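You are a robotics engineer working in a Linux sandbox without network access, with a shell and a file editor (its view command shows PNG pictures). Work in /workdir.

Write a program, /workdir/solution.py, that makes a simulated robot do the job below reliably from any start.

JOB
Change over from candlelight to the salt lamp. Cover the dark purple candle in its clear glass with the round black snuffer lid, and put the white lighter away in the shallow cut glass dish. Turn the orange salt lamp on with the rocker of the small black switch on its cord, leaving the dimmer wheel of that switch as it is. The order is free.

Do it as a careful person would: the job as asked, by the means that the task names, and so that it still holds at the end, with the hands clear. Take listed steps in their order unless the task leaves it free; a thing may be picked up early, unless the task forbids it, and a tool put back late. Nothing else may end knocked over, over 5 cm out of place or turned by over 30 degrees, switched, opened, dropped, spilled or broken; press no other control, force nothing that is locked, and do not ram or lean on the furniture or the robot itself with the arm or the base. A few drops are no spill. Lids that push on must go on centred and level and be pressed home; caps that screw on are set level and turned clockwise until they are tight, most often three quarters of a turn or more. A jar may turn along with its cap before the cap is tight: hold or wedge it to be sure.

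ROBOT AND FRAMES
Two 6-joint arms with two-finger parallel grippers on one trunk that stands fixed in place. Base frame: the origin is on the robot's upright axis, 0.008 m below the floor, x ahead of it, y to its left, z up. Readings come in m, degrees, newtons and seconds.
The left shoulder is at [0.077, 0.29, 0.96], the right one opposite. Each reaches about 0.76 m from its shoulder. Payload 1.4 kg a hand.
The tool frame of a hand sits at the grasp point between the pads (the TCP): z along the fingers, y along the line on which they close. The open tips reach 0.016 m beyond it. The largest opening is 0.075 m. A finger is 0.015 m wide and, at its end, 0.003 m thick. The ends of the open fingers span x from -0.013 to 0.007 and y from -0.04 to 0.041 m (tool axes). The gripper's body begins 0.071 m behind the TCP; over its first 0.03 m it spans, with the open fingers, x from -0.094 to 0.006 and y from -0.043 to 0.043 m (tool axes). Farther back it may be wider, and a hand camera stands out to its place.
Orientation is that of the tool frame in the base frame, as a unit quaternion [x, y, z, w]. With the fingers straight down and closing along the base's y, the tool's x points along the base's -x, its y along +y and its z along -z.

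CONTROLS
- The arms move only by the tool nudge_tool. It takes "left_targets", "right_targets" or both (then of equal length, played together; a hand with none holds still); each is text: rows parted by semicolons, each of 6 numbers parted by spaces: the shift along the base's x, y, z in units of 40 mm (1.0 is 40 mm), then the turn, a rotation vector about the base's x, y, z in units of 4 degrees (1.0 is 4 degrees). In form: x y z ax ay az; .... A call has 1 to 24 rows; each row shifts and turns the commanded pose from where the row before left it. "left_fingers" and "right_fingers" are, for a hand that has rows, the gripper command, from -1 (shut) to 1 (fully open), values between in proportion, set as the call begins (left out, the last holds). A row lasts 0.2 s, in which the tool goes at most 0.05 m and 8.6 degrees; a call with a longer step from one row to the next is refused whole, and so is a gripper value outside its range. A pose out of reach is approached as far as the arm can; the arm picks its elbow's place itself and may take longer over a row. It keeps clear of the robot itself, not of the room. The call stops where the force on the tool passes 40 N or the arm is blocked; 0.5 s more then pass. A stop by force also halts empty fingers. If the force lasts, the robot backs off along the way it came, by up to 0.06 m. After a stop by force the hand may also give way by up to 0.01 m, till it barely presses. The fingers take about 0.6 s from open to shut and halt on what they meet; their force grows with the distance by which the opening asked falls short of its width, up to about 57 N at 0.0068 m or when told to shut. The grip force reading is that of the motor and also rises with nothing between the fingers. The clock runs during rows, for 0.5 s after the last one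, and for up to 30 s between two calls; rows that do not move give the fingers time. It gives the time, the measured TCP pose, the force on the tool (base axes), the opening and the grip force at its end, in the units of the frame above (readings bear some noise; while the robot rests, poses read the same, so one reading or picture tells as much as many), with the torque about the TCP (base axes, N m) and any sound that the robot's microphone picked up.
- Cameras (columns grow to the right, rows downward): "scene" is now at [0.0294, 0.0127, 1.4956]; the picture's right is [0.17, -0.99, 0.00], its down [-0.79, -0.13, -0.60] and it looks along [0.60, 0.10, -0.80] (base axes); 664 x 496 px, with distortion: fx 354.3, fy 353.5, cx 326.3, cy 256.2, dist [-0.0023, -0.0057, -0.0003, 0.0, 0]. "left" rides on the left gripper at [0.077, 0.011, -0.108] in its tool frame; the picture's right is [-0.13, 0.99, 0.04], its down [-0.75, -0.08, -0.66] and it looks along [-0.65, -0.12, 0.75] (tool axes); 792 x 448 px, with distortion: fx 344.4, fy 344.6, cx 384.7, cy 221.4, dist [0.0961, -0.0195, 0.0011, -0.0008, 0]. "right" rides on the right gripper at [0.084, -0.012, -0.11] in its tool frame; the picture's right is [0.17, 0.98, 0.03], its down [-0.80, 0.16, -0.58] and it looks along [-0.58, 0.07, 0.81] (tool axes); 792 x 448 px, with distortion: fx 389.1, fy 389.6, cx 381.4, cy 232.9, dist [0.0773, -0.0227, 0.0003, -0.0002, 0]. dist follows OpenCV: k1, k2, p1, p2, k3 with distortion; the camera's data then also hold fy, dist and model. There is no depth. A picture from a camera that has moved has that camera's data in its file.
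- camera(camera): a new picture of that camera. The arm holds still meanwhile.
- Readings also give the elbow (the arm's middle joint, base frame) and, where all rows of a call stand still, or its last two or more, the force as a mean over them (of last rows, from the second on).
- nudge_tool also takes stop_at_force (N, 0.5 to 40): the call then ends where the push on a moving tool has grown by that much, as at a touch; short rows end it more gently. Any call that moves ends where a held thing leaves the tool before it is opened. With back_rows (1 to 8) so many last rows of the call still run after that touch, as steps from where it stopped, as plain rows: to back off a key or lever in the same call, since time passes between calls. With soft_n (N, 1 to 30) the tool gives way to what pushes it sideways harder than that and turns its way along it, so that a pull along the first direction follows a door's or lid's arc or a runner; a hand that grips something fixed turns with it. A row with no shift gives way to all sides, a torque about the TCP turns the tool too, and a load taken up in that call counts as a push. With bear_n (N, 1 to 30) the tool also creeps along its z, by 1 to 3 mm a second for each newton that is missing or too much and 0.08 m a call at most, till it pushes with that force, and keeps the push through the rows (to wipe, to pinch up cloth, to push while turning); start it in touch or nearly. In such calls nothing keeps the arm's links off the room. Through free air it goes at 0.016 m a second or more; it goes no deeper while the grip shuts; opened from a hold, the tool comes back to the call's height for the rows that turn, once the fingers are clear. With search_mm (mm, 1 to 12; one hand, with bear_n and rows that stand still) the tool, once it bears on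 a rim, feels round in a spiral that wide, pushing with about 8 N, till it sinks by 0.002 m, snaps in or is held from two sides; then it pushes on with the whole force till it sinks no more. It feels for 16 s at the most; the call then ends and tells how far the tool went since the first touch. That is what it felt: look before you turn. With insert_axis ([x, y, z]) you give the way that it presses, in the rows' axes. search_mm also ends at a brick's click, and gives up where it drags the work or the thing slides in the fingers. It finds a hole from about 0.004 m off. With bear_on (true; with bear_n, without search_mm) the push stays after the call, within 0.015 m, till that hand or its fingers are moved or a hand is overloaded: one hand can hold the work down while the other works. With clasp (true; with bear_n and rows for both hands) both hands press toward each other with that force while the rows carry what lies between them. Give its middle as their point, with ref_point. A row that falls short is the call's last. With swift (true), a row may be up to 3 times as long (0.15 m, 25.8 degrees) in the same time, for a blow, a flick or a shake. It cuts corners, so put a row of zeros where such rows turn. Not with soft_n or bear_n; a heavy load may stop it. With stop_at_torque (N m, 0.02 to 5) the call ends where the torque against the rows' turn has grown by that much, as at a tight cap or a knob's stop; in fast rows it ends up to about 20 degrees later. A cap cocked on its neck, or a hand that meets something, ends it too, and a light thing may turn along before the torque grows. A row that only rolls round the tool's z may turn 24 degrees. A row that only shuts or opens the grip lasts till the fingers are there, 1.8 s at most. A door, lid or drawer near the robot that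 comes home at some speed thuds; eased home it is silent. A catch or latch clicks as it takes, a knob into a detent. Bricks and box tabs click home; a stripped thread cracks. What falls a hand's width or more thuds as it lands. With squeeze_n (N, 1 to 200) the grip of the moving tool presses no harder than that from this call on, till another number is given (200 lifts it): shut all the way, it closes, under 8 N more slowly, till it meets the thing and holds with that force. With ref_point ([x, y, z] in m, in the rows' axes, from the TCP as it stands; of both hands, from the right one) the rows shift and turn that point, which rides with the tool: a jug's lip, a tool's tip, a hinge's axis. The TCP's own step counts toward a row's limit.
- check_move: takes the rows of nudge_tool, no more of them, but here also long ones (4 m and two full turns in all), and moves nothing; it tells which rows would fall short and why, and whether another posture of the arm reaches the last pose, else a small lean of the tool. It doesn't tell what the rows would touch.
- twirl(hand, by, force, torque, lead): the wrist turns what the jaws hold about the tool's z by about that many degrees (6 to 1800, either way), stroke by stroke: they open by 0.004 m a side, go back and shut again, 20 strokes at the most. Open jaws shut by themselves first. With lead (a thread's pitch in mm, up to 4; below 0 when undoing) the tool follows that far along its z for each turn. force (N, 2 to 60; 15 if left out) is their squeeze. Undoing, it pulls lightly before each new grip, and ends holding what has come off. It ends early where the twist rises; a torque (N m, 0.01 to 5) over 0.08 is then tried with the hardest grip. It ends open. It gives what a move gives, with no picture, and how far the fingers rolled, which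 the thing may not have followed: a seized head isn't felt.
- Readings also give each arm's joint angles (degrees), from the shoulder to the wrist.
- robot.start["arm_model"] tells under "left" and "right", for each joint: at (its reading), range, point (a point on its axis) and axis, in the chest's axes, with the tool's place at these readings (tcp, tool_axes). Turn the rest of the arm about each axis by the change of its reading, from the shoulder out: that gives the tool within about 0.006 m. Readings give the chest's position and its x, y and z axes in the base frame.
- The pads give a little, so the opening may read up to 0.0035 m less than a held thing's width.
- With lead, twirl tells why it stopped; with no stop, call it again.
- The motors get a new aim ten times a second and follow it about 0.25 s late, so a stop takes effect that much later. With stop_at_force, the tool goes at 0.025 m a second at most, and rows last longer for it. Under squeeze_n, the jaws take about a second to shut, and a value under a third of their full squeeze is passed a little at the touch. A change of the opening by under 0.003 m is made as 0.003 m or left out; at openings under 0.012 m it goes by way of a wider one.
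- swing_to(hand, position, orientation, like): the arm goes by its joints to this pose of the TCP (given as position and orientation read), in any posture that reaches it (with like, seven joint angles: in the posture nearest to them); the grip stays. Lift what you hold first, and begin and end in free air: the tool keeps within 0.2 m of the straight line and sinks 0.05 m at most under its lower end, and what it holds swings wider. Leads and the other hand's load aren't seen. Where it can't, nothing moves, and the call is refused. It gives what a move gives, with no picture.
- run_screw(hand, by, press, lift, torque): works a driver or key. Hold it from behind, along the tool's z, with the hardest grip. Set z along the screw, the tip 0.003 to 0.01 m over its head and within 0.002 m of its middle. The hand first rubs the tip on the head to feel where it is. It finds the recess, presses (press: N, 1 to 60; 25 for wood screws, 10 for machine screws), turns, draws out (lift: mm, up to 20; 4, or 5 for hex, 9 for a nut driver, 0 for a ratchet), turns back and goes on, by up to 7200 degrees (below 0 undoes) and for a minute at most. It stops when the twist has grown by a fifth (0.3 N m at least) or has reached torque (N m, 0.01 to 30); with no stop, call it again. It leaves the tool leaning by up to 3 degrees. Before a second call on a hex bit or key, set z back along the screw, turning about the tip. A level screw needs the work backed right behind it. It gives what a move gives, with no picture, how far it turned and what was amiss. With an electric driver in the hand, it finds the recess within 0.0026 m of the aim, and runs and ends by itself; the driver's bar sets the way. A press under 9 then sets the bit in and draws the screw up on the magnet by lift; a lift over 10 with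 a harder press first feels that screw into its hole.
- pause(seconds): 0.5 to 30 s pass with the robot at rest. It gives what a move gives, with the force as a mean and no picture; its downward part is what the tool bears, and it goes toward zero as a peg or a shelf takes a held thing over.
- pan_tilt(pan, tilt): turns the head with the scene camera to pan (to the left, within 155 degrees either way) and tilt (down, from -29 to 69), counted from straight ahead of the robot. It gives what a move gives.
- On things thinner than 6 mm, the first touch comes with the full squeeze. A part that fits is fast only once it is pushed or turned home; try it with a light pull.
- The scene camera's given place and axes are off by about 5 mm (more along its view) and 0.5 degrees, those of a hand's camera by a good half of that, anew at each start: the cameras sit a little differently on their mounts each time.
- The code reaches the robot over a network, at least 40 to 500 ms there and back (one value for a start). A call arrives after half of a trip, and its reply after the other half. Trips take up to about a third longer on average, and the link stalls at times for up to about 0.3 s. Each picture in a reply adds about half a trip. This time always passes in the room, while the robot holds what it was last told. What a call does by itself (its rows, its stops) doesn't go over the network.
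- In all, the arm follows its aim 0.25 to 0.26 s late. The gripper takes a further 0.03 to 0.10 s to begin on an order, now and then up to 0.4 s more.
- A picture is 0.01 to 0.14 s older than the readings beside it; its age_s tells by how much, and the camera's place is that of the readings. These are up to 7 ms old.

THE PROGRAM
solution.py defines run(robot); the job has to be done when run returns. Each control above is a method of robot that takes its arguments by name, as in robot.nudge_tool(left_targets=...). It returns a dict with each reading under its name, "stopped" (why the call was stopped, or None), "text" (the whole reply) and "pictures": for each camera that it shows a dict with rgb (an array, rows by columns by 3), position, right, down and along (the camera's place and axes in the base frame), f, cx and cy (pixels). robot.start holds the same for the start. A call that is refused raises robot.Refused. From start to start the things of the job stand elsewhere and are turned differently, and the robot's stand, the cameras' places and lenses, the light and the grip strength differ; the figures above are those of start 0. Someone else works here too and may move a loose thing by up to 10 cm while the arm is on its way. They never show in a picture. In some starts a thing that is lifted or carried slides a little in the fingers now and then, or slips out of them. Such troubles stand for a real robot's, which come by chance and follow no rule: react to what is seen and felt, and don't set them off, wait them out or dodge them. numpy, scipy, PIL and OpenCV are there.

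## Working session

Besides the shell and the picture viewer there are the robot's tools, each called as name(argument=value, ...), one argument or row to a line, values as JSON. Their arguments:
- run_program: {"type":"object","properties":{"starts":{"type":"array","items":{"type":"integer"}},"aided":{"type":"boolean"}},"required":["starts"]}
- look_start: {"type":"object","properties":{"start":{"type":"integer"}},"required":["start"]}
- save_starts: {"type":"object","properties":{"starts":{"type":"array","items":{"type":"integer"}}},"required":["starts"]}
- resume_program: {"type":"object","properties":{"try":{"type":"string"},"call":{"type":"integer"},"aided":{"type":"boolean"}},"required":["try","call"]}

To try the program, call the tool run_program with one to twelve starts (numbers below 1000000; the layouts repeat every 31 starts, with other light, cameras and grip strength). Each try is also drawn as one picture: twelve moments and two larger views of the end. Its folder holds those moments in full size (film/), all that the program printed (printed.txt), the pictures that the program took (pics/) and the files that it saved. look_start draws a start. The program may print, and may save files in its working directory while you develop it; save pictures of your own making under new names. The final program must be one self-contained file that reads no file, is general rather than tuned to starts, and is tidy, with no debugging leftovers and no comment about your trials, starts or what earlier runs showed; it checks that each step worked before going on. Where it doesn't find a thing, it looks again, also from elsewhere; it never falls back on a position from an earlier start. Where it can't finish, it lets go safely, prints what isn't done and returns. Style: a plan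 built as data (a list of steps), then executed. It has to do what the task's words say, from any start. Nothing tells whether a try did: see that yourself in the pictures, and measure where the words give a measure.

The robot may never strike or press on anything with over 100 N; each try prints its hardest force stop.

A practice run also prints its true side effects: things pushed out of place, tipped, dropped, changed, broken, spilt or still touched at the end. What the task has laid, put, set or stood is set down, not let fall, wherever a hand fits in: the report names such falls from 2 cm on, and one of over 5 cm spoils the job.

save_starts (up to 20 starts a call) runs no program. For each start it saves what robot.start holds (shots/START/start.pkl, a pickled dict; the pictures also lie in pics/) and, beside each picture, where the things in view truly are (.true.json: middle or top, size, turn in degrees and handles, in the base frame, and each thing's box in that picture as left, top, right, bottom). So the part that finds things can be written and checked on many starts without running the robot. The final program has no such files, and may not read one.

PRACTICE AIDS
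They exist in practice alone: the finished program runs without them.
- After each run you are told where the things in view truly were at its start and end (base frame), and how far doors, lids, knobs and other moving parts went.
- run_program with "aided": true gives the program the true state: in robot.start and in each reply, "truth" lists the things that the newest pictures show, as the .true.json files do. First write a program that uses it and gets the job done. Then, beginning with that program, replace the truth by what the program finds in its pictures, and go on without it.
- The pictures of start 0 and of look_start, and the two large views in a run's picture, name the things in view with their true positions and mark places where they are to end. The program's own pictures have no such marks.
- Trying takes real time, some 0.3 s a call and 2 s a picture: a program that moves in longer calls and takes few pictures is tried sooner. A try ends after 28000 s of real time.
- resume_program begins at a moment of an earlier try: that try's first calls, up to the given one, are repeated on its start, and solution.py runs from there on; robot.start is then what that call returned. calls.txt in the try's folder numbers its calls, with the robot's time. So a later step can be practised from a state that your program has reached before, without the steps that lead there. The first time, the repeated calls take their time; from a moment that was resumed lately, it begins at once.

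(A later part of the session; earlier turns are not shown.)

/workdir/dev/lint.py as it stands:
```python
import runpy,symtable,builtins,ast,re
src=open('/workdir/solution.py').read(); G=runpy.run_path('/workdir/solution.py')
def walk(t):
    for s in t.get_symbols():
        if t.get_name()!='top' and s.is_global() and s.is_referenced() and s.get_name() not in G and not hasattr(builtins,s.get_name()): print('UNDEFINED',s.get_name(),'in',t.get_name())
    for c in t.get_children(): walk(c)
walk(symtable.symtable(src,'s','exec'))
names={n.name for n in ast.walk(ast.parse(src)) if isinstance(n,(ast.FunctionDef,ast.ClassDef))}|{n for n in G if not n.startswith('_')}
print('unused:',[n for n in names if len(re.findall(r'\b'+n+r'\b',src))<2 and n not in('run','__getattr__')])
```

View /workdir/tmp.png

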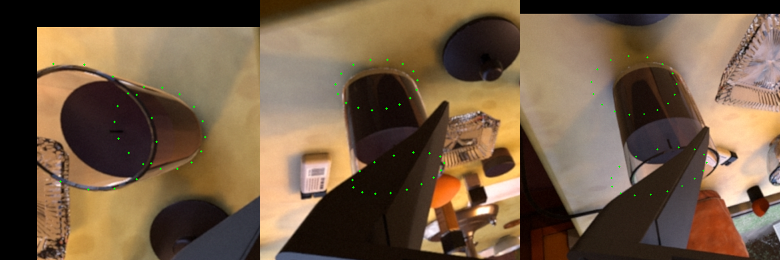

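```bash
cd /workdir && ls src dev && wc -l src/* && cat build.sh && cat dev/ed.py
```

```text
dev:
base0.py
base1.py
brief.py
calls.py
ed.py
ev.py
feas.py
fingerfit.py
fingerfit2.py
fiterr.py
fric.py
glances.pkl
latest.py
lib.py
lint.py
logger.py
m_021_start30.pkl
m_021_start4.pkl
mkset.py
p1.py
p10.py
p11.py
p12.py
p2.py
p3.py
p5.py
p6.py
p7.py
p8.py
p9.py
plot.py
pres.npy
resume.py
run.py
set.pkl
stiff.py
story.py
survey0.py
t10.py
t11.py
t12.py
t13.py
t14.py
t15.py
t16.py
t17.py
t18.py
t19.py
t2.py
t20.py
t21.py
t22.py
t23.py
t24.py
t25.py
t26.py
t27.py
t28.py
t29.py
t3.py
t30.py
t31.py
t32.py
t33.py
t4.py
t40.py
t41.py
t42.py
t43.py
t44.py
t45.py
t46.py
t47.py
t48.py
t49.py
t5.py
t50.py
t51.py
t52.py
t53.py
t54.py
t55.py
t56.py
t57.py
t58.py
t59.py
t6.py
t60.py
t61.py
t62.py
t63.py
t64.py
t65.py
t66.py
t7.py
t8.py
t9.py
tr.py
x1.py
x2.py
x3.py
x4.py
x5.py
x6.py
x7.py
x8.py
x9.py

src:
a_core.py
b_views.py
c_things.py
d_space.py
e_motion.py
f_eyes.py
g_plans.py
h_job.py
  142 src/a_core.py
  313 src/b_views.py
  250 src/c_things.py
  196 src/d_space.py
  222 src/e_motion.py
  295 src/f_eyes.py
  307 src/g_plans.py
  266 src/h_job.py
 1991 total
#!/bin/bash
# usage: build.sh [dev files...]
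cd /workdir; cat src/*.py "$@" > solution.py; python3 -m py_compile solution.py && wc -l solution.py
python3 dev/lint.py
def sub(f,a,b,n=1):
    f=f if '/' in f else __import__('glob').glob('/workdir/src/'+f+'_*.py')[0]
    s=open(f).read(); assert s.count(a)>=1,(f,a); open(f,'w').write(s.replace(a,b) if n==0 else s.replace(a,b,n))
def span(f,a,b,new):
    f=f if '/' in f else __import__('glob').glob('/workdir/src/'+f+'_*.py')[0]
    s=open(f).read(); i=s.index(a); j=s.index(b,i) if b else len(s); open(f,'w').write(s[:i]+new+s[j:])
```

```bash
cd /workdir && cat src/a_* src/b_* src/c_*
```

```text
from copy import copy
from itertools import combinations
from typing import Callable, NamedTuple

import cv2
import numpy as np
from scipy import ndimage
from scipy.sparse.csgraph import dijkstra
from scipy.spatial.transform import Rotation, Slerp

# ---------------------------------------------------------------------------
# Arm geometry. Joints: base yaw, shoulder, elbow, wrist pitch, wrist yaw, roll.
# ---------------------------------------------------------------------------

SIDES = ("left", "right")
ARM_BASE = {"left": np.array([0.06, 0.3, 0.9602]), "right": np.array([0.06, -0.3, 0.9602])}
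UPPER_ARM, FOREARM, FOREARM_BEND = 0.264, np.hypot(0.245, 0.06), np.arctan2(0.06, 0.245)
JOINT_LOW = np.array([-140, -80, 23, -86, -80, -115])
JOINT_HIGH = np.array([140, 115, 165, 86, 80, 115])
FOLDED, STRETCHED = np.array([0.0, -12, 60, 82, 0, 0]), np.array([0.0, 80, 23, 30, 0, 0])
# Degrees by which each joint's motor, and the link behind it, give way to a newton metre.
MOTOR_GIVE = np.degrees(1 / np.array([80, 80, 80, 10, 10, 10]))
LINK_GIVE = np.array([0, 0.045, 0.045, 0.2, 0.2, 0.2])
FULL_OPENING, TIP = 0.075, 0.016
UP = np.array([0.0, 0.0, 1.0])
FINGERS_DOWN = np.diag([-1.0, 1, -1])

# The parts of a camera's corrections ("fix"): those of its arm, and those of its mount.
OFFSETS, BASE_SHIFT, BASE_TURN = slice(0, 6), slice(6, 9), slice(9, 12)
MOUNT_SHIFT, MOUNT_TURN = slice(12, 15), slice(15, 18)


def turn(axis, degrees):
    """Rotation matrices about base axis 0, 1 or 2."""
    angle = np.radians(np.asarray(degrees, float))
    i, j = (axis + 1) % 3, (axis + 2) % 3
    R = np.zeros(angle.shape + (3, 3))
    R[..., axis, axis] = 1
    R[..., i, i] = R[..., j, j] = np.cos(angle)
    R[..., j, i], R[..., i, j] = np.sin(angle), -np.sin(angle)
    return R


def heading(degrees):
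    return turn(2, degrees)[..., 0]


def bearing(v):
    return np.degrees(np.arctan2(v[..., 1], v[..., 0]))


def wrap(degrees, period=360):
    return (degrees + period / 2) % period - period / 2


def norm(v):
    return np.linalg.norm(v, axis=-1)


def unit(v):
    return v / (norm(v)[..., None] + 1e-12)


def rotate(R, v):
    return (R @ np.asarray(v, float)[..., None])[..., 0]


def rotvec(R):
    return Rotation.from_matrix(R).as_rotvec(degrees=True)


def spin(vector):
    matrices = Rotation.from_rotvec(np.reshape(vector, (-1, 3)), degrees=True).as_matrix()
    return matrices.reshape(np.shape(vector) + (3,))


def mesh(*axes):
    return [a.ravel() for a in np.meshgrid(*axes, indexing="ij")]


def portions(items, size):
    return [items[first:first + size] for first in range(0, len(items), size)]


def links(side, q):
    """Elbow, wrist, wrist yaw joint, TCP and tool axes at joint angles q."""
    R = turn(2, q[..., 0])
    shoulder = ARM_BASE[side] + R @ [0.02, 0, 0]
    R = R @ turn(1, q[..., 1])
    elbow = shoulder + R @ [0, 0, UPPER_ARM]
    R = R @ turn(1, q[..., 2] - 90)
    wrist = elbow + R @ [0.245, 0, 0.06]
    R = R @ turn(1, q[..., 3])
    knuckle = wrist + R @ [0.074, 0, 0.04]
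    centre = wrist + R @ [0.074, 0, 0]
    R = R @ turn(2, q[..., 4]) @ turn(1, 90) @ turn(2, q[..., 5])
    return elbow, wrist, knuckle, centre + R @ [0.044, 0, 0.1663], R


def forward(side, q):
    return links(side, q)[3:]


def inverse(side, p, R):
    """Joint angles for tool poses; a pose out of reach gets a straight elbow."""
    centre = p - R @ [0.044, 0, 0.1663] - ARM_BASE[side]
    yaw = bearing(centre)
    local = turn(2, -yaw) @ R
    x, z = local[..., 0], local[..., 2]
    pitch = np.arctan2(-z[..., 2], z[..., 0])
    out = norm(centre[..., :2]) - 0.02 - 0.074 * np.cos(pitch)
    up = centre[..., 2] + 0.074 * np.sin(pitch)
    cosine = (out ** 2 + up ** 2 - UPPER_ARM ** 2 - FOREARM ** 2) / (2 * UPPER_ARM * FOREARM)
    bend = np.arccos(np.clip(cosine, -1, 1))
    rise = np.arctan2(up, out) + np.arctan2(FOREARM * np.sin(bend),
                                            UPPER_ARM + FOREARM * np.cos(bend))
    elbow = bend + FOREARM_BEND
    under = np.stack([-np.sin(pitch), 0 * pitch, -np.cos(pitch)], -1)
    roll = np.arctan2((np.cross(under, x) * z).sum(-1), (under * x).sum(-1))
    return np.degrees(np.stack([np.radians(yaw), np.pi / 2 - rise, elbow, pitch + rise - elbow,
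                                np.arcsin(np.clip(z[..., 1], -1, 1)), roll], -1))


def sag(q):
    """How far the links bend under their weight, as joint angles."""
    slopes = np.radians(np.cumsum(q[..., 1:4], -1) - [90, 104, 90])
    torques = np.cumsum((np.cos(slopes) * [8.1, 4.7, 1.4])[..., ::-1], -1)[..., ::-1]
    return torques @ np.eye(3, 6, 1) * LINK_GIVE


def true_joints(side, q, fix):
    """The joint angles at which an arm stands when it reads q.

    The readings also err as if the arm's base stood askew; that fades as the elbow comes straight."""
    p, R = forward(side, q)
    tilt = spin(0.01 * fix[..., BASE_TURN])
    moved = ARM_BASE[side] + rotate(tilt, p - ARM_BASE[side]) + 0.01 * fix[..., BASE_SHIFT]
    change = 100 * wrap(inverse(side, moved, tilt @ R) - inverse(side, p, R))
    change /= np.maximum(abs(change).max(-1, keepdims=True) / 8.7, 1)
    return q + fix[..., OFFSETS] + sag(q) + change


# ---------------------------------------------------------------------------
# Pictures, and the calibration of arms and cameras from them.
# ---------------------------------------------------------------------------

# Outline of a finger as its hand's camera sees it (tool axes, y from the pad).
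FINGER_EDGE = np.array([[-0.043, 0, -0.04], [-0.0124, 0, 0.0092], [0.0012, 0, 0.016],
                        [0.0055, 0, 0.016], [0.0055, 0.0032, 0.016],
                        [0.004, 0.0086, -0.0082], [0.004, 0.0239, -0.045]])
FINGER_ROOT = np.array([[0.005, 0.028, -0.052], [0.005, 0.028, -0.095], [-0.06, 0, -0.07]])
CARRIAGE = np.array([[0.006, y, z] for y, z in
                     [(-0.065, -0.06), (0.065, -0.06), (0.065, -0.1), (-0.065, -0.1)]])

HAND_SPREAD = np.r_[1.5, 1, 1, 3.5, 2, 3, [0.02] * 3, 0.3, 1.5, 1.5, 0.002, 0.002, 0.004, [0.3] * 3]
SCENE_SPREAD = np.r_[[0] * 12, 0.003, 0.003, 0.006, [0.5] * 3]
PLAY_SPREAD = np.array([0.15, 0.05, 0.05, 0.1, 0.1, 0.1])
NUDGE = 1e-3
# Straight ahead of its base, with the fingers down, an arm reads its fingertips' place best.
WELL_READ = np.array([[x, 0, z] for x in (0.2, 0.42) for z in (-0.15, 0)])


def blur(image, sigma):
    return cv2.GaussianBlur(image.astype(np.float32), (0, 0), sigma)


def disc(radius):
    size = 2 * int(round(radius)) + 1
    return cv2.getStructuringElement(cv2.MORPH_ELLIPSE, (size, size))


def sample(image, pixels):
    """Bilinear values of an image at any array of pixel places; zero outside."""
    flat = pixels.reshape(-1, 2).astype(np.float32)
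    table = np.resize(flat, (len(flat) // 512 + 1, 512, 2))
    values = cv2.remap(image, table, None, cv2.INTER_LINEAR)
    return values.reshape((-1,) + image.shape[2:])[:len(flat)].reshape(
        pixels.shape[:-1] + image.shape[2:])


class Lens:
    def __init__(self, picture):
        self.focal = np.array([picture["f"], picture.get("fy", picture["f"])])
        self.middle = np.array([picture["cx"], picture["cy"]])
        self.dist = picture.get("dist", np.zeros(5))
        self.shape = picture["rgb"].shape[:2]

    def pixels(self, local):
        depth = np.maximum(local[..., 2], 1e-3)
        x, y = local[..., 0] / depth, local[..., 1] / depth
        k1, k2, p1, p2, _ = self.dist
        r2 = np.minimum(x * x + y * y, 2.5)
        xy = np.clip(x * y, -1, 1)
        gain = 1 + r2 * (k1 + k2 * r2)
        u = x * gain + 2 * p1 * xy + p2 * (r2 + 2 * np.minimum(x * x, 2.5))
        v = y * gain + 2 * p2 * xy + p1 * (r2 + 2 * np.minimum(y * y, 2.5))
        return np.clip(np.stack([u, v], -1) * self.focal + self.middle, -5000, 5000)


class HandCamera(Lens):
    def __init__(self, start, side):
        picture = start["pictures"][side]
        super().__init__(picture)
        tool = Rotation.from_quat(start[side + "_orientation"]).as_matrix()
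        self.place = (np.array(picture["position"]) - start[side + "_position"]) @ tool
        self.axes = tool.T @ np.array([picture[k] for k in ("right", "down", "along")]).T

    def unmasked(self, opening, load=()):
        """The part of the picture that neither the gripper nor its load hides."""
        finger = np.r_[FINGER_EDGE, FINGER_ROOT] + [0, opening / 2, 0]
        outlines = [self.pixels((part - self.place) @ self.axes).astype(np.int32)
                    for part in (finger, finger * [1, -1, 1], CARRIAGE)]
        if len(load):
            outlines.append(cv2.convexHull(
                self.pixels((load - self.place) @ self.axes).astype(np.int32)))
        mask = np.ones(self.shape, np.uint8)
        for outline in outlines:
            cv2.fillPoly(mask, [outline], 0)
        return cv2.erode(mask, disc(6)).astype(np.float32)

    def align(self, views):
        """Corrects the camera's place by where the open fingers show; returns the shift."""
        mean = blur(np.mean([v.rgb.max(2) / v.rgb.mean() for v in views], 0), 1.2)
        points, normals = [], []
        for sign in (1, -1):
            edge = (FINGER_EDGE + [0, FULL_OPENING / 2, 0]) * [1, sign, 1]
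            edge = (edge - self.place) @ self.axes
            for a, b, count in zip(edge, edge[1:], (10, 4, 1, 4, 8, 10)):
                along = unit(self.pixels(b) - self.pixels(a))
                points += [a + (b - a) * (k + 0.5) / count for k in range(count)]
                normals += [sign * 1.5 * np.array([along[1], -along[0]])] * count
        shift = np.zeros(3)
        for span, count in ((0.013, 27), (0.0015, 13)):
            shifts = shift + np.stack(mesh(*[np.linspace(-span, span, count)] * 3), -1)
            at = self.pixels(np.array(points) - shifts[:, None])
            shift = shifts[(sample(mean, at + normals) - sample(mean, at - normals)).sum(1).argmax()]
        self.place = self.place + self.axes @ shift
        return shift


class View(Lens):
    """One picture with the best estimate of where it was taken from."""

    def __init__(self, camera, picture, joints=None, slack=0):
        super().__init__(picture)
        self.camera, self.joints, self.slack = camera, joints, slack
        self.rgb = np.asarray(picture["rgb"])
        self.given = (np.array(picture["position"]),
                      np.array([picture[k] for k in ("right", "down", "along")]).T)
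        self.position, self.axes = self.given
        self.play, self.channels = np.zeros(6), {}
        self.free = np.ones(self.shape, np.float32)
        self.light = blur(self.rgb @ np.float32([0.4, 0.45, 0.15]), 0.6)

    def pose(self, fix, play):
        """The camera's place and axes under one or many corrections."""
        position, axes = self.given
        position, axes = position + fix[..., MOUNT_SHIFT] @ axes.T, axes @ spin(fix[..., MOUNT_TURN])
        if self.joints is None:
            return position, axes
        read_p, read_R = forward(self.camera, self.joints)
        p, R = forward(self.camera, true_joints(self.camera, self.joints, fix) + self.slack + play)
        return p + rotate(R @ read_R.T, position - read_p), R @ read_R.T @ axes

    def project(self, points):
        return self.pixels((points - self.position) @ self.axes)

    def sees(self, points):
        return sample(self.free, self.project(points)) > 0.99

    def outline(self, points):
        return cv2.convexHull(self.project(points).astype(np.int32))

    def past(self, screens):
        """The same view without what these sets of corner points hide."""
        view = copy(self)
        view.free = self.free.copy()
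        for corners in screens:
            if ((corners - self.position) @ self.axes)[:, 2].min() > 0.01:
                cv2.fillConvexPoly(view.free, self.outline(corners), 0)
        return view


class Grid:
    """A square raster lying level; rows run along y and columns along x."""

    def __init__(self, centre, half, cell):
        self.cell, self.size = cell, 2 * int(half / cell) + 1
        self.corner = np.array(centre[:2]) - cell * (self.size // 2)
        steps = np.arange(self.size) * cell
        self.xy = (np.stack(np.meshgrid(steps, steps), -1) + self.corner).astype(np.float32)

    def at(self, z):
        return np.dstack([self.xy, np.full(self.xy.shape[:2], z, np.float32)])

    def index(self, points):
        return (points[..., :2] - self.corner) / self.cell

    def point(self, index, z):
        xy = self.corner + np.asarray(index) * self.cell
        return np.concatenate([xy, np.full(xy.shape[:-1] + (1,), z)], -1)


def texture_from_above(view, grid, z, scale):
    """The picture laid onto the table, reduced to its local contrast, and where it counts."""
    points = grid.at(z)
    at = view.project(points)
    valid = (sample(view.free, at) > 0.99) & (unit(points - view.position)[..., 2] < -0.45)
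    light = np.log(sample(view.light, at) + 10) * valid
    fine = blur(light, 1) / (blur(valid, 1) + 1e-6)
    coarse = blur(light, scale) / (blur(valid, scale) + 1e-6)
    return np.tanh((fine - coarse) / 0.15) * valid, valid


def peak_offset(before, top, after):
    return 0.5 * (before - after) / min(before - 2 * top + after, -1e-6)


def match_views(views, pairs, grid, z, patch, search):
    """Places on the table that two views share: (view, view, ray in the first, in the second)."""
    size, flats, usable, corners = 2 * patch + 1, {}, {}, {}
    for i in {i for pair in pairs for i in pair}:
        flat, valid = texture_from_above(views[i], grid, z, patch / 2.5)
        usable[i] = cv2.boxFilter(valid.astype(np.float32), -1, (size, size),
                                  borderType=cv2.BORDER_CONSTANT) > 0.9
        found = cv2.goodFeaturesToTrack(flat, 400, 0.003, patch, blockSize=patch,
                                        mask=usable[i].astype(np.uint8))
        corners[i] = [] if found is None else found[:, 0].astype(int)
        flats[i] = np.pad(flat, patch + search)
    matches = []
    for i, j in pairs:
        for x, y in corners[i]:
            if not usable[j][y, x]:
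                continue
            template = flats[i][y + search:y + search + size, x + search:x + search + size]
            window = flats[j][y:y + 2 * search + size, x:x + 2 * search + size]
            fit = cv2.matchTemplate(window, template, cv2.TM_CCOEFF_NORMED)
            _, best, _, (u, v) = cv2.minMaxLoc(fit)
            if best > 0.65 and 0 < u < 2 * search and 0 < v < 2 * search:
                there = (x + u - search + peak_offset(*fit[v, u - 1:u + 2]),
                         y + v - search + peak_offset(*fit[v - 1:v + 2, u]))
                matches.append((i, j, *[(grid.point(at, z) - w.position) @ w.axes
                                        for w, at in ((views[i], (x, y)), (views[j], there))]))
    return matches


class Calibration:
    """Finds the table's height and the errors of arms and cameras that make the pictures agree."""

    def __init__(self, table):
        self.table = table
< truncated lines 352-413 >
            return position[0], axes[0], np.c_[position[1:] - position[0], turned].T / NUDGE

        def landing(index, rays, poses):
            """Where rays meet the table, their slopes, and the place's derivatives."""
            position, axes, rates = (np.array(part)[index] for part in zip(*poses))
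            d = rotate(axes, rays)
            slope, drop = d[:, :2] / d[:, 2:], self.table + x[level] * spread[level] - position[:, 2:]
            onto = np.concatenate([np.broadcast_to(np.eye(2), (len(d), 2, 2)), -slope[..., None]], 2)
            lever = np.cross((d * drop / d[:, 2:])[:, None], onto)
            jacobian = np.zeros((len(d), 2, len(x)), np.float32)
            np.put_along_axis(jacobian, owned[index, None], np.concatenate([onto, lever], 2) @ rates, 2)
            jacobian[:, :, level] = slope * spread[level]
            return position[:, :2] + slope * drop, slope, jacobian

        for width in (6, 4, 3, 2, 1.5, 1, 1, 1):
            poses = [pose_and_rates(*entry) for entry in zip(views, owned)]
            a, b = landing(one, ray_one, poses), landing(two, ray_two, poses)
            along = unit(a[1] - b[1])
            frame = np.stack([along, along[:, ::-1] * [1, -1]], 1) / noise[:, None, None]
            miss, jacobian = rotate(frame, a[0] - b[0]), frame.astype(np.float32) @ (a[2] - b[2])
            weight = trust / (1 + (np.c_[norm(miss), miss[:, 1]] / width) ** 2) ** 2
            jacobian = jacobian.reshape(-1, len(x))
            weighted = jacobian.T * weight.ravel()
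            curvature, gradient = weighted @ jacobian + np.eye(len(x)), weighted @ miss.ravel() + x
            for side in self.tips:
                misses = self.expectations(side, nudged(fixes[side]))
                rates = (misses[1:] - misses[0]) / NUDGE
                curvature[np.ix_(fixes[side], fixes[side])] += rates @ rates.T
                gradient[fixes[side]] += rates @ misses[0]
            x = x - np.linalg.solve(curvature, gradient)
        values = x * spread
        self.table += values[level]
        self.fix = {camera: values[columns] for camera, columns in fixes.items()}
        for view, columns in zip(views, owned):
            view.play = values[columns[-6:]]
            self.place(view)


SURVEY_STAGES = [(0.003, 14, 28, 0.008), (0.003, 12, 14, 0.004), (0.002, 10, 10, 0.002),
                 (0.001, 12, 6, 0.0008)]


# ---------------------------------------------------------------------------
# Finding the things by their outlines. A pose is (x, y, yaw in degrees); a row of an
# outline is (x, y, normal x, normal y, lower edge, upper edge, undercut of the lower edge).
# ---------------------------------------------------------------------------

LID_RADIUS, LID_HEIGHT, KNOB_RADIUS = 0.032, 0.026, 0.008
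GLASS_RADIUS, GLASS_HEIGHT, WAX_RADIUS, WAX_HEIGHT = 0.029, 0.076, 0.026, 0.05
LIGHTER_SIZE, LIGHTER_NECK = np.array([0.08, 0.022, 0.0115]), 0.024
DISH_HALF, DISH_HEIGHT, DISH_FLARE = 0.041, 0.022, 0.013
SWITCH_SIZE, DIAL_PLACE, DIAL_TOP = np.array([0.062, 0.024, 0.014]), 0.014, 0.02
LAMP_RADIUS, LAMP_HEIGHT = 0.052, 0.19


def ring(radius, low, high, count=24, uprights=0):
    """The outline of a cylinder; x points away from the camera."""
    normals = heading(np.arange(count) * 360 / count + 180 / count)[:, :2]
    rows = [[*(radius * n), *n, low, high, 0] for n in normals]
    rows += [[0, s * radius, 0, s, z, z, 0] for s in (1, -1)
             for z in np.linspace(low, high, uprights + 2)[1:-1]]
    return np.array(rows)


def flanks(x0, x1, half, low, high, count, undercut=0):
    return np.array([[x, s * half, 0, s, low, high, undercut] for s in (1, -1)
                     for x in np.linspace(x0, x1, 2 * count + 1)[1::2]])


def end_face(x, sign, ys, low, high):
    return np.array([[x, y, sign, 0, low, high, 0] for y in ys])


def square(half, low, high, count=7, undercut=0):
    two = flanks(undercut - half, half - undercut, half, low, high, count, undercut)
    return np.r_[two, two[:, [1, 0, 3, 2, 4, 5, 6]]]


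def channel(view, name):
    """Feature images of a view, made when first asked for."""
    if name not in view.channels:
        red, green, blue = np.moveaxis(np.log(blur(view.rgb, 0.7) + 12), 2, 0)
        light = np.log(view.light + 12)
        view.channels.update(red=red, blue=blue, pale=blue - 0.7 * red, orange=blur(red - green, 1.5),
                             grain=np.log(blur(abs(light - blur(light, 1.3)), 1.2) + 0.008))
    return view.channels[name]


class Probe:
    """Reads one view along the outlines of a thing, at many poses at once."""

    def __init__(self, view, kind, poses, z, fine):
        self.view, self.z, self.fine = view, np.broadcast_to(z, len(poses))[:, None], fine
        self.xy, self.slope = poses[:, None, :2].astype(np.float32), kind.slope
        sight = np.c_[poses[:, :2], self.z] - view.position
        pixel = norm(sight) / view.focal[0] / np.sqrt(np.maximum(-unit(sight)[:, 2], 0.05))
        self.weight = 1 / np.maximum(pixel, 0.0005)
        self.gap = np.maximum(1.3 * pixel, 0.001 if fine else 0.0035)[:, None, None]
        yaw = poses[:, 2] if kind.period else bearing(sight)
        self.frame = turn(2, -yaw)[:, :2, :2].astype(np.float32)

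    def read(self, name, outline, gaps):
        xy, normal = self.xy + outline[:, :2] @ self.frame, outline[:, 2:4] @ self.frame
        low, high, undercut = outline[:, 4:].T
        eye = self.view.position
        slant = ((xy - eye[:2]) * normal).sum(-1) / np.maximum(eye[2] - self.z, 0.01)
        top_shows = slant * (high - low) > -undercut
        xy = xy - normal * np.where(top_shows, 0, undercut)[..., None]
        z = self.z + np.where(top_shows, high, low) + self.slope * outline[:, 0]
        at = self.view.project(np.array([np.dstack([xy + g * self.gap * normal, z]) for g in gaps]))
        return sample(channel(self.view, name), at), (sample(self.view.free, at) > 0.99).all(0)

    def tally(self, contrast, seen):
        """Weighted sum of the softly limited contrasts, sum of the weights, and share in view."""
        value = np.tanh(contrast * (0.5 if self.fine else 1))
        return np.array([(value * seen).mean(1) * self.weight, seen.mean(1) * self.weight, seen.mean(1)])

    def step(self, name, outline, rise, width=1):
        """The channel rises by about `rise` from inside the outline to outside."""
        (inside, outside), seen = self.read(name, outline, (-width, width))
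        return self.tally((outside - inside) / rise, seen)

    def line(self, name, outline, depth):
        """The outline is a thin dark line wherever it shows against something bright."""
        (inside, on, outside), seen = self.read(name, outline, (-1.3, 0, 1.3))
        return self.tally(np.maximum(np.minimum(inside, outside) - on, 0) / depth, seen)

    def against_ground(self, name, inner, outline):
        (inside,), seen = self.read(name, inner, (0,))
        (outside,), _ = self.read(name, outline, (2,))
        return np.median(outside, 1)[:, None] - inside, seen

    def filled(self, name, inner, outline, rise):
        """The channel is lower at the inner points than round the outline."""
        difference, seen = self.against_ground(name, inner, outline)
        return self.tally(difference / rise, seen)

    def clear(self, name, inner, outline, tolerance):
        """The ground shows through at the inner points, dimmed by less than the tolerance."""
        difference, seen = self.against_ground(name, inner, outline)
        return self.tally(4 * (1 - difference / tolerance), seen)


def lid_cues(probe):
    edge = ring(LID_RADIUS, 0.0005, 0.003)
    return [probe.step("red", edge, 0.5),
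            probe.filled("red", ring(0.016, 0.005, 0.005, 8), edge, 0.5)]


def candle_cues(probe):
    wax = ring(WAX_RADIUS, 0.006, WAX_HEIGHT, 20, 4)
    rim = probe.line("red", ring(GLASS_RADIUS - 0.0008, GLASS_HEIGHT, GLASS_HEIGHT, 32), 0.2)
    edge = probe.step("red", wax, 0.5)
    return [edge + rim * [[1], [0], [0]] * (1 if probe.fine else 0.2),
            probe.filled("red", ring(0.012, 0.015, 0.04, 8), wax, 0.5)]


def lighter_cues(probe):
    end, half, top = LIGHTER_SIZE * [0.5, 0.5, 0.9]
    across = (-0.006, 0, 0.006)
    head = np.r_[flanks(LIGHTER_NECK, end, half, 0.002, top, 3), end_face(end, 1, across, 0.002, top)]
    body = np.r_[flanks(-end, LIGHTER_NECK, half, 0.008, top, 7), end_face(-end, -1, across, 0.008, top)]
    neck = end_face(LIGHTER_NECK, -1, np.linspace(-0.008, 0.008, 5), top, top)
    return [probe.step("red", head, 0.6), probe.step("blue", neck, 0.6), probe.step("pale", body, -0.15),
            probe.filled("pale", flanks(-end, LIGHTER_NECK, 0.004, top, top, 8), body, -0.2)]


def dish_cues(probe):
    rim = square(DISH_HALF + 0.004, 0.001, DISH_HEIGHT - 0.003, undercut=DISH_FLARE)
    wall = square(DISH_HALF - 0.005, 0.015, 0.015)
    return [probe.step("grain", rim, -0.5, 1.6), probe.filled("grain", wall, rim, -0.5),
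            probe.clear("red", wall, rim, 0.8)]


def switch_cues(probe):
    end, half, top = SWITCH_SIZE * [0.5, 0.5, 0.9]
    beside_cord = (-0.009, -0.007, 0.007, 0.009)
    sides = flanks(-end, end, half, 0.002, top, 7)
    ends = np.r_[end_face(end, 1, beside_cord, 0.002, top), end_face(-end, -1, beside_cord, 0.002, top)]
    return [probe.step("red", sides, 0.25), probe.step("red", ends, 0.25),
            probe.filled("red", flanks(-end, end, 0.003, top, top, 4), sides, 0.25)]


def lamp_cues(probe):
    edge = ring(LAMP_RADIUS - 0.004, 0.01, LAMP_HEIGHT - 0.04, 16, 6)
    foot = ring(LAMP_RADIUS - 0.004, 0.005, 0.005)
    return [probe.step("orange", edge, -0.25, 3), probe.step("blue", foot[foot[:, 0] < 0], 0.5, 3),
            probe.filled("orange", ring(0.025, 0.03, 0.13, 8, 4), edge, -0.25)]


class Kind(NamedTuple):
    """How a thing shows in pictures."""
    cues: Callable
    period: int          # yaw after which it looks the same; 0 if it is round
    least: float         # lowest score at which it counts as seen
    channel: str         # its most telling patch shows in this channel,
    contrast: float      # stands out by about this much,
    patch: tuple         # has this half length, half width and rounding,
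    height: float        # and lies this high
    lead: float = 0.0    # and this far ahead of the middle
    slope: float = 0.0   # its rise along its x, where it lies aslant


KINDS = {
    "lamp": Kind(lamp_cues, 0, 0.55, "orange", 0.2, (0, 0, 0.05), 0.08),
    "candle": Kind(candle_cues, 0, 0.72, "red", -0.4, (0, 0, WAX_RADIUS), 0.028),
    "lid": Kind(lid_cues, 0, 0.75, "red", -0.4, (0, 0, LID_RADIUS), 0.003),
    "dish": Kind(dish_cues, 90, 0.55, "grain", 0.3, (DISH_HALF, DISH_HALF, 0), 0.018),
    "lighter": Kind(lighter_cues, 360, 0.62, "red", -0.8, (0, 0, 0.009), 0.008, 0.032),
    "switch": Kind(switch_cues, 180, 0.7, "red", -0.2, (*SWITCH_SIZE[:2] / 2, 0), 0.008),
}


def box_distance(xy, length, width, rounding):
    """Signed distance from a rounded rectangle given by its half sizes."""
    beyond = abs(xy) - [length, width]
    return norm(np.maximum(beyond, 0)) + np.minimum(beyond.max(-1), 0) - rounding


def rate(kind, views, poses, z, fine=False):
    """How well the views bear out each pose, from 0 to about 1."""
    sums = sum(np.array(kind.cues(Probe(v, kind, poses, z, fine))) for v in views)
    cues = np.maximum(sums[:, 0] / (sums[:, 1] + 15), 0.01)
    in_view = sums[:, 2].mean(0) / min(0.55 * len(views), 1.6)
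    return np.exp(np.log(cues).mean(0)) * np.minimum(in_view, 1)


def pose_spread(kind, reach, steps, swing, turns):
    shifts = np.linspace(-reach, reach, steps)
    return np.stack(mesh(shifts, shifts, np.linspace(-swing, swing, turns) if kind.period else [0]), 1)


def likely_patches(kind, views, centre, radius, z):
    """Places where the views, laid over each other, show the thing's telling patch."""
    size = sum(kind.patch[1:])
    grid, stamp = Grid(centre, radius + 0.08, 0.002), Grid((0, 0), 0.07, 0.002)
    points, total, count = grid.at(z + kind.height), np.zeros(grid.xy.shape[:2], np.float32), 0.5
    for view in views:
        at = view.project(points)
        flat, seen = sample(channel(view, kind.channel), at), np.floor(sample(view.free, at))
        window = (int(5 * size / grid.cell),) * 2
        ground = cv2.blur(flat * seen, window) / (cv2.blur(seen, window) + 1e-6)
        total, count = total + np.tanh((flat - ground) / kind.contrast) * seen, count + seen
    response = 0
    for yaw in range(0, kind.period if kind.patch[0] else 1, 15):
        edge = box_distance(stamp.xy @ turn(2, yaw)[:2, :2], *kind.patch) / min(0.5 * size, 0.008)
        inside, outside = (np.maximum(d, 0) * np.exp(-d ** 2) for d in (-edge, edge))
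        kernel = inside / inside.sum() - outside / outside.sum()
        response = np.maximum(response, cv2.filter2D(total / count, -1, kernel))
    peaks = (response == ndimage.maximum_filter(response, 9)) & (response > 0)
    peaks &= norm(grid.xy - centre[:2]) < radius + kind.lead
    return grid.xy[peaks][np.argsort(-response[peaks])][:int(6 + 50 * radius)]


def refine(kind, views, pose, z):
    """The score of the best pose close to the given one, and that pose."""
    for reach, swing in ((0.003, 6), (0.0015, 3), (0.0006, 1.2)):
        poses = pose + pose_spread(kind, reach, 7, swing, 5)
        pose = poses[rate(kind, views, poses, z, True).argmax()]
    return rate(kind, views, pose[None], z)[0], pose


def candidates(kind, views, centre, radius, z):
    """The likeliest poses of a thing round a place, best first."""
    yaws = np.arange(0, kind.period or 1, 15)
    seeds = likely_patches(kind, views, centre, radius, z)
    if not len(seeds):
        return []
    poses = np.array([np.c_[seed - kind.lead * heading(yaws)[:, :2], yaws] for seed in seeds])
    # The higher the patch lies, the less exactly it tells the place.
    reach = max(0.6 * kind.height, 0.004)
    for spread, keep in ((pose_spread(kind, reach, 3 + int(reach / 0.006), 0, 1), 8),
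                         (pose_spread(kind, 0.006, 5, 10, 5), 4),
                         (pose_spread(kind, 0.003, 5, 4, 3), 4)):
        poses = (poses[:, :, None] + spread).reshape(len(poses), -1, 3)
        scores = rate(kind, views, poses.reshape(-1, 3), z).reshape(len(poses), -1)
        order = np.argsort(-scores.max(1))[:keep]
        poses = poses[order, scores.argmax(1)[order]][:, None]
    return poses[:, 0]


def white_mark(views, middle):
    """How strongly the brightest small spot stands out on a dial's face at that place."""
    grid, total, weights = Grid(middle, 0.014, 0.0005), 0, 1e-6
    for view in views:
        if view.sees(middle):
            flat = sample(channel(view, "red"), view.project(grid.at(middle[2])))
            weight = norm(view.position - middle) ** -2
            total, weights = total + weight * cv2.morphologyEx(flat, cv2.MORPH_TOPHAT, disc(5)), weights + weight
    return np.max(total * (norm(grid.xy - middle[:2]) < 0.007)) / weights
```

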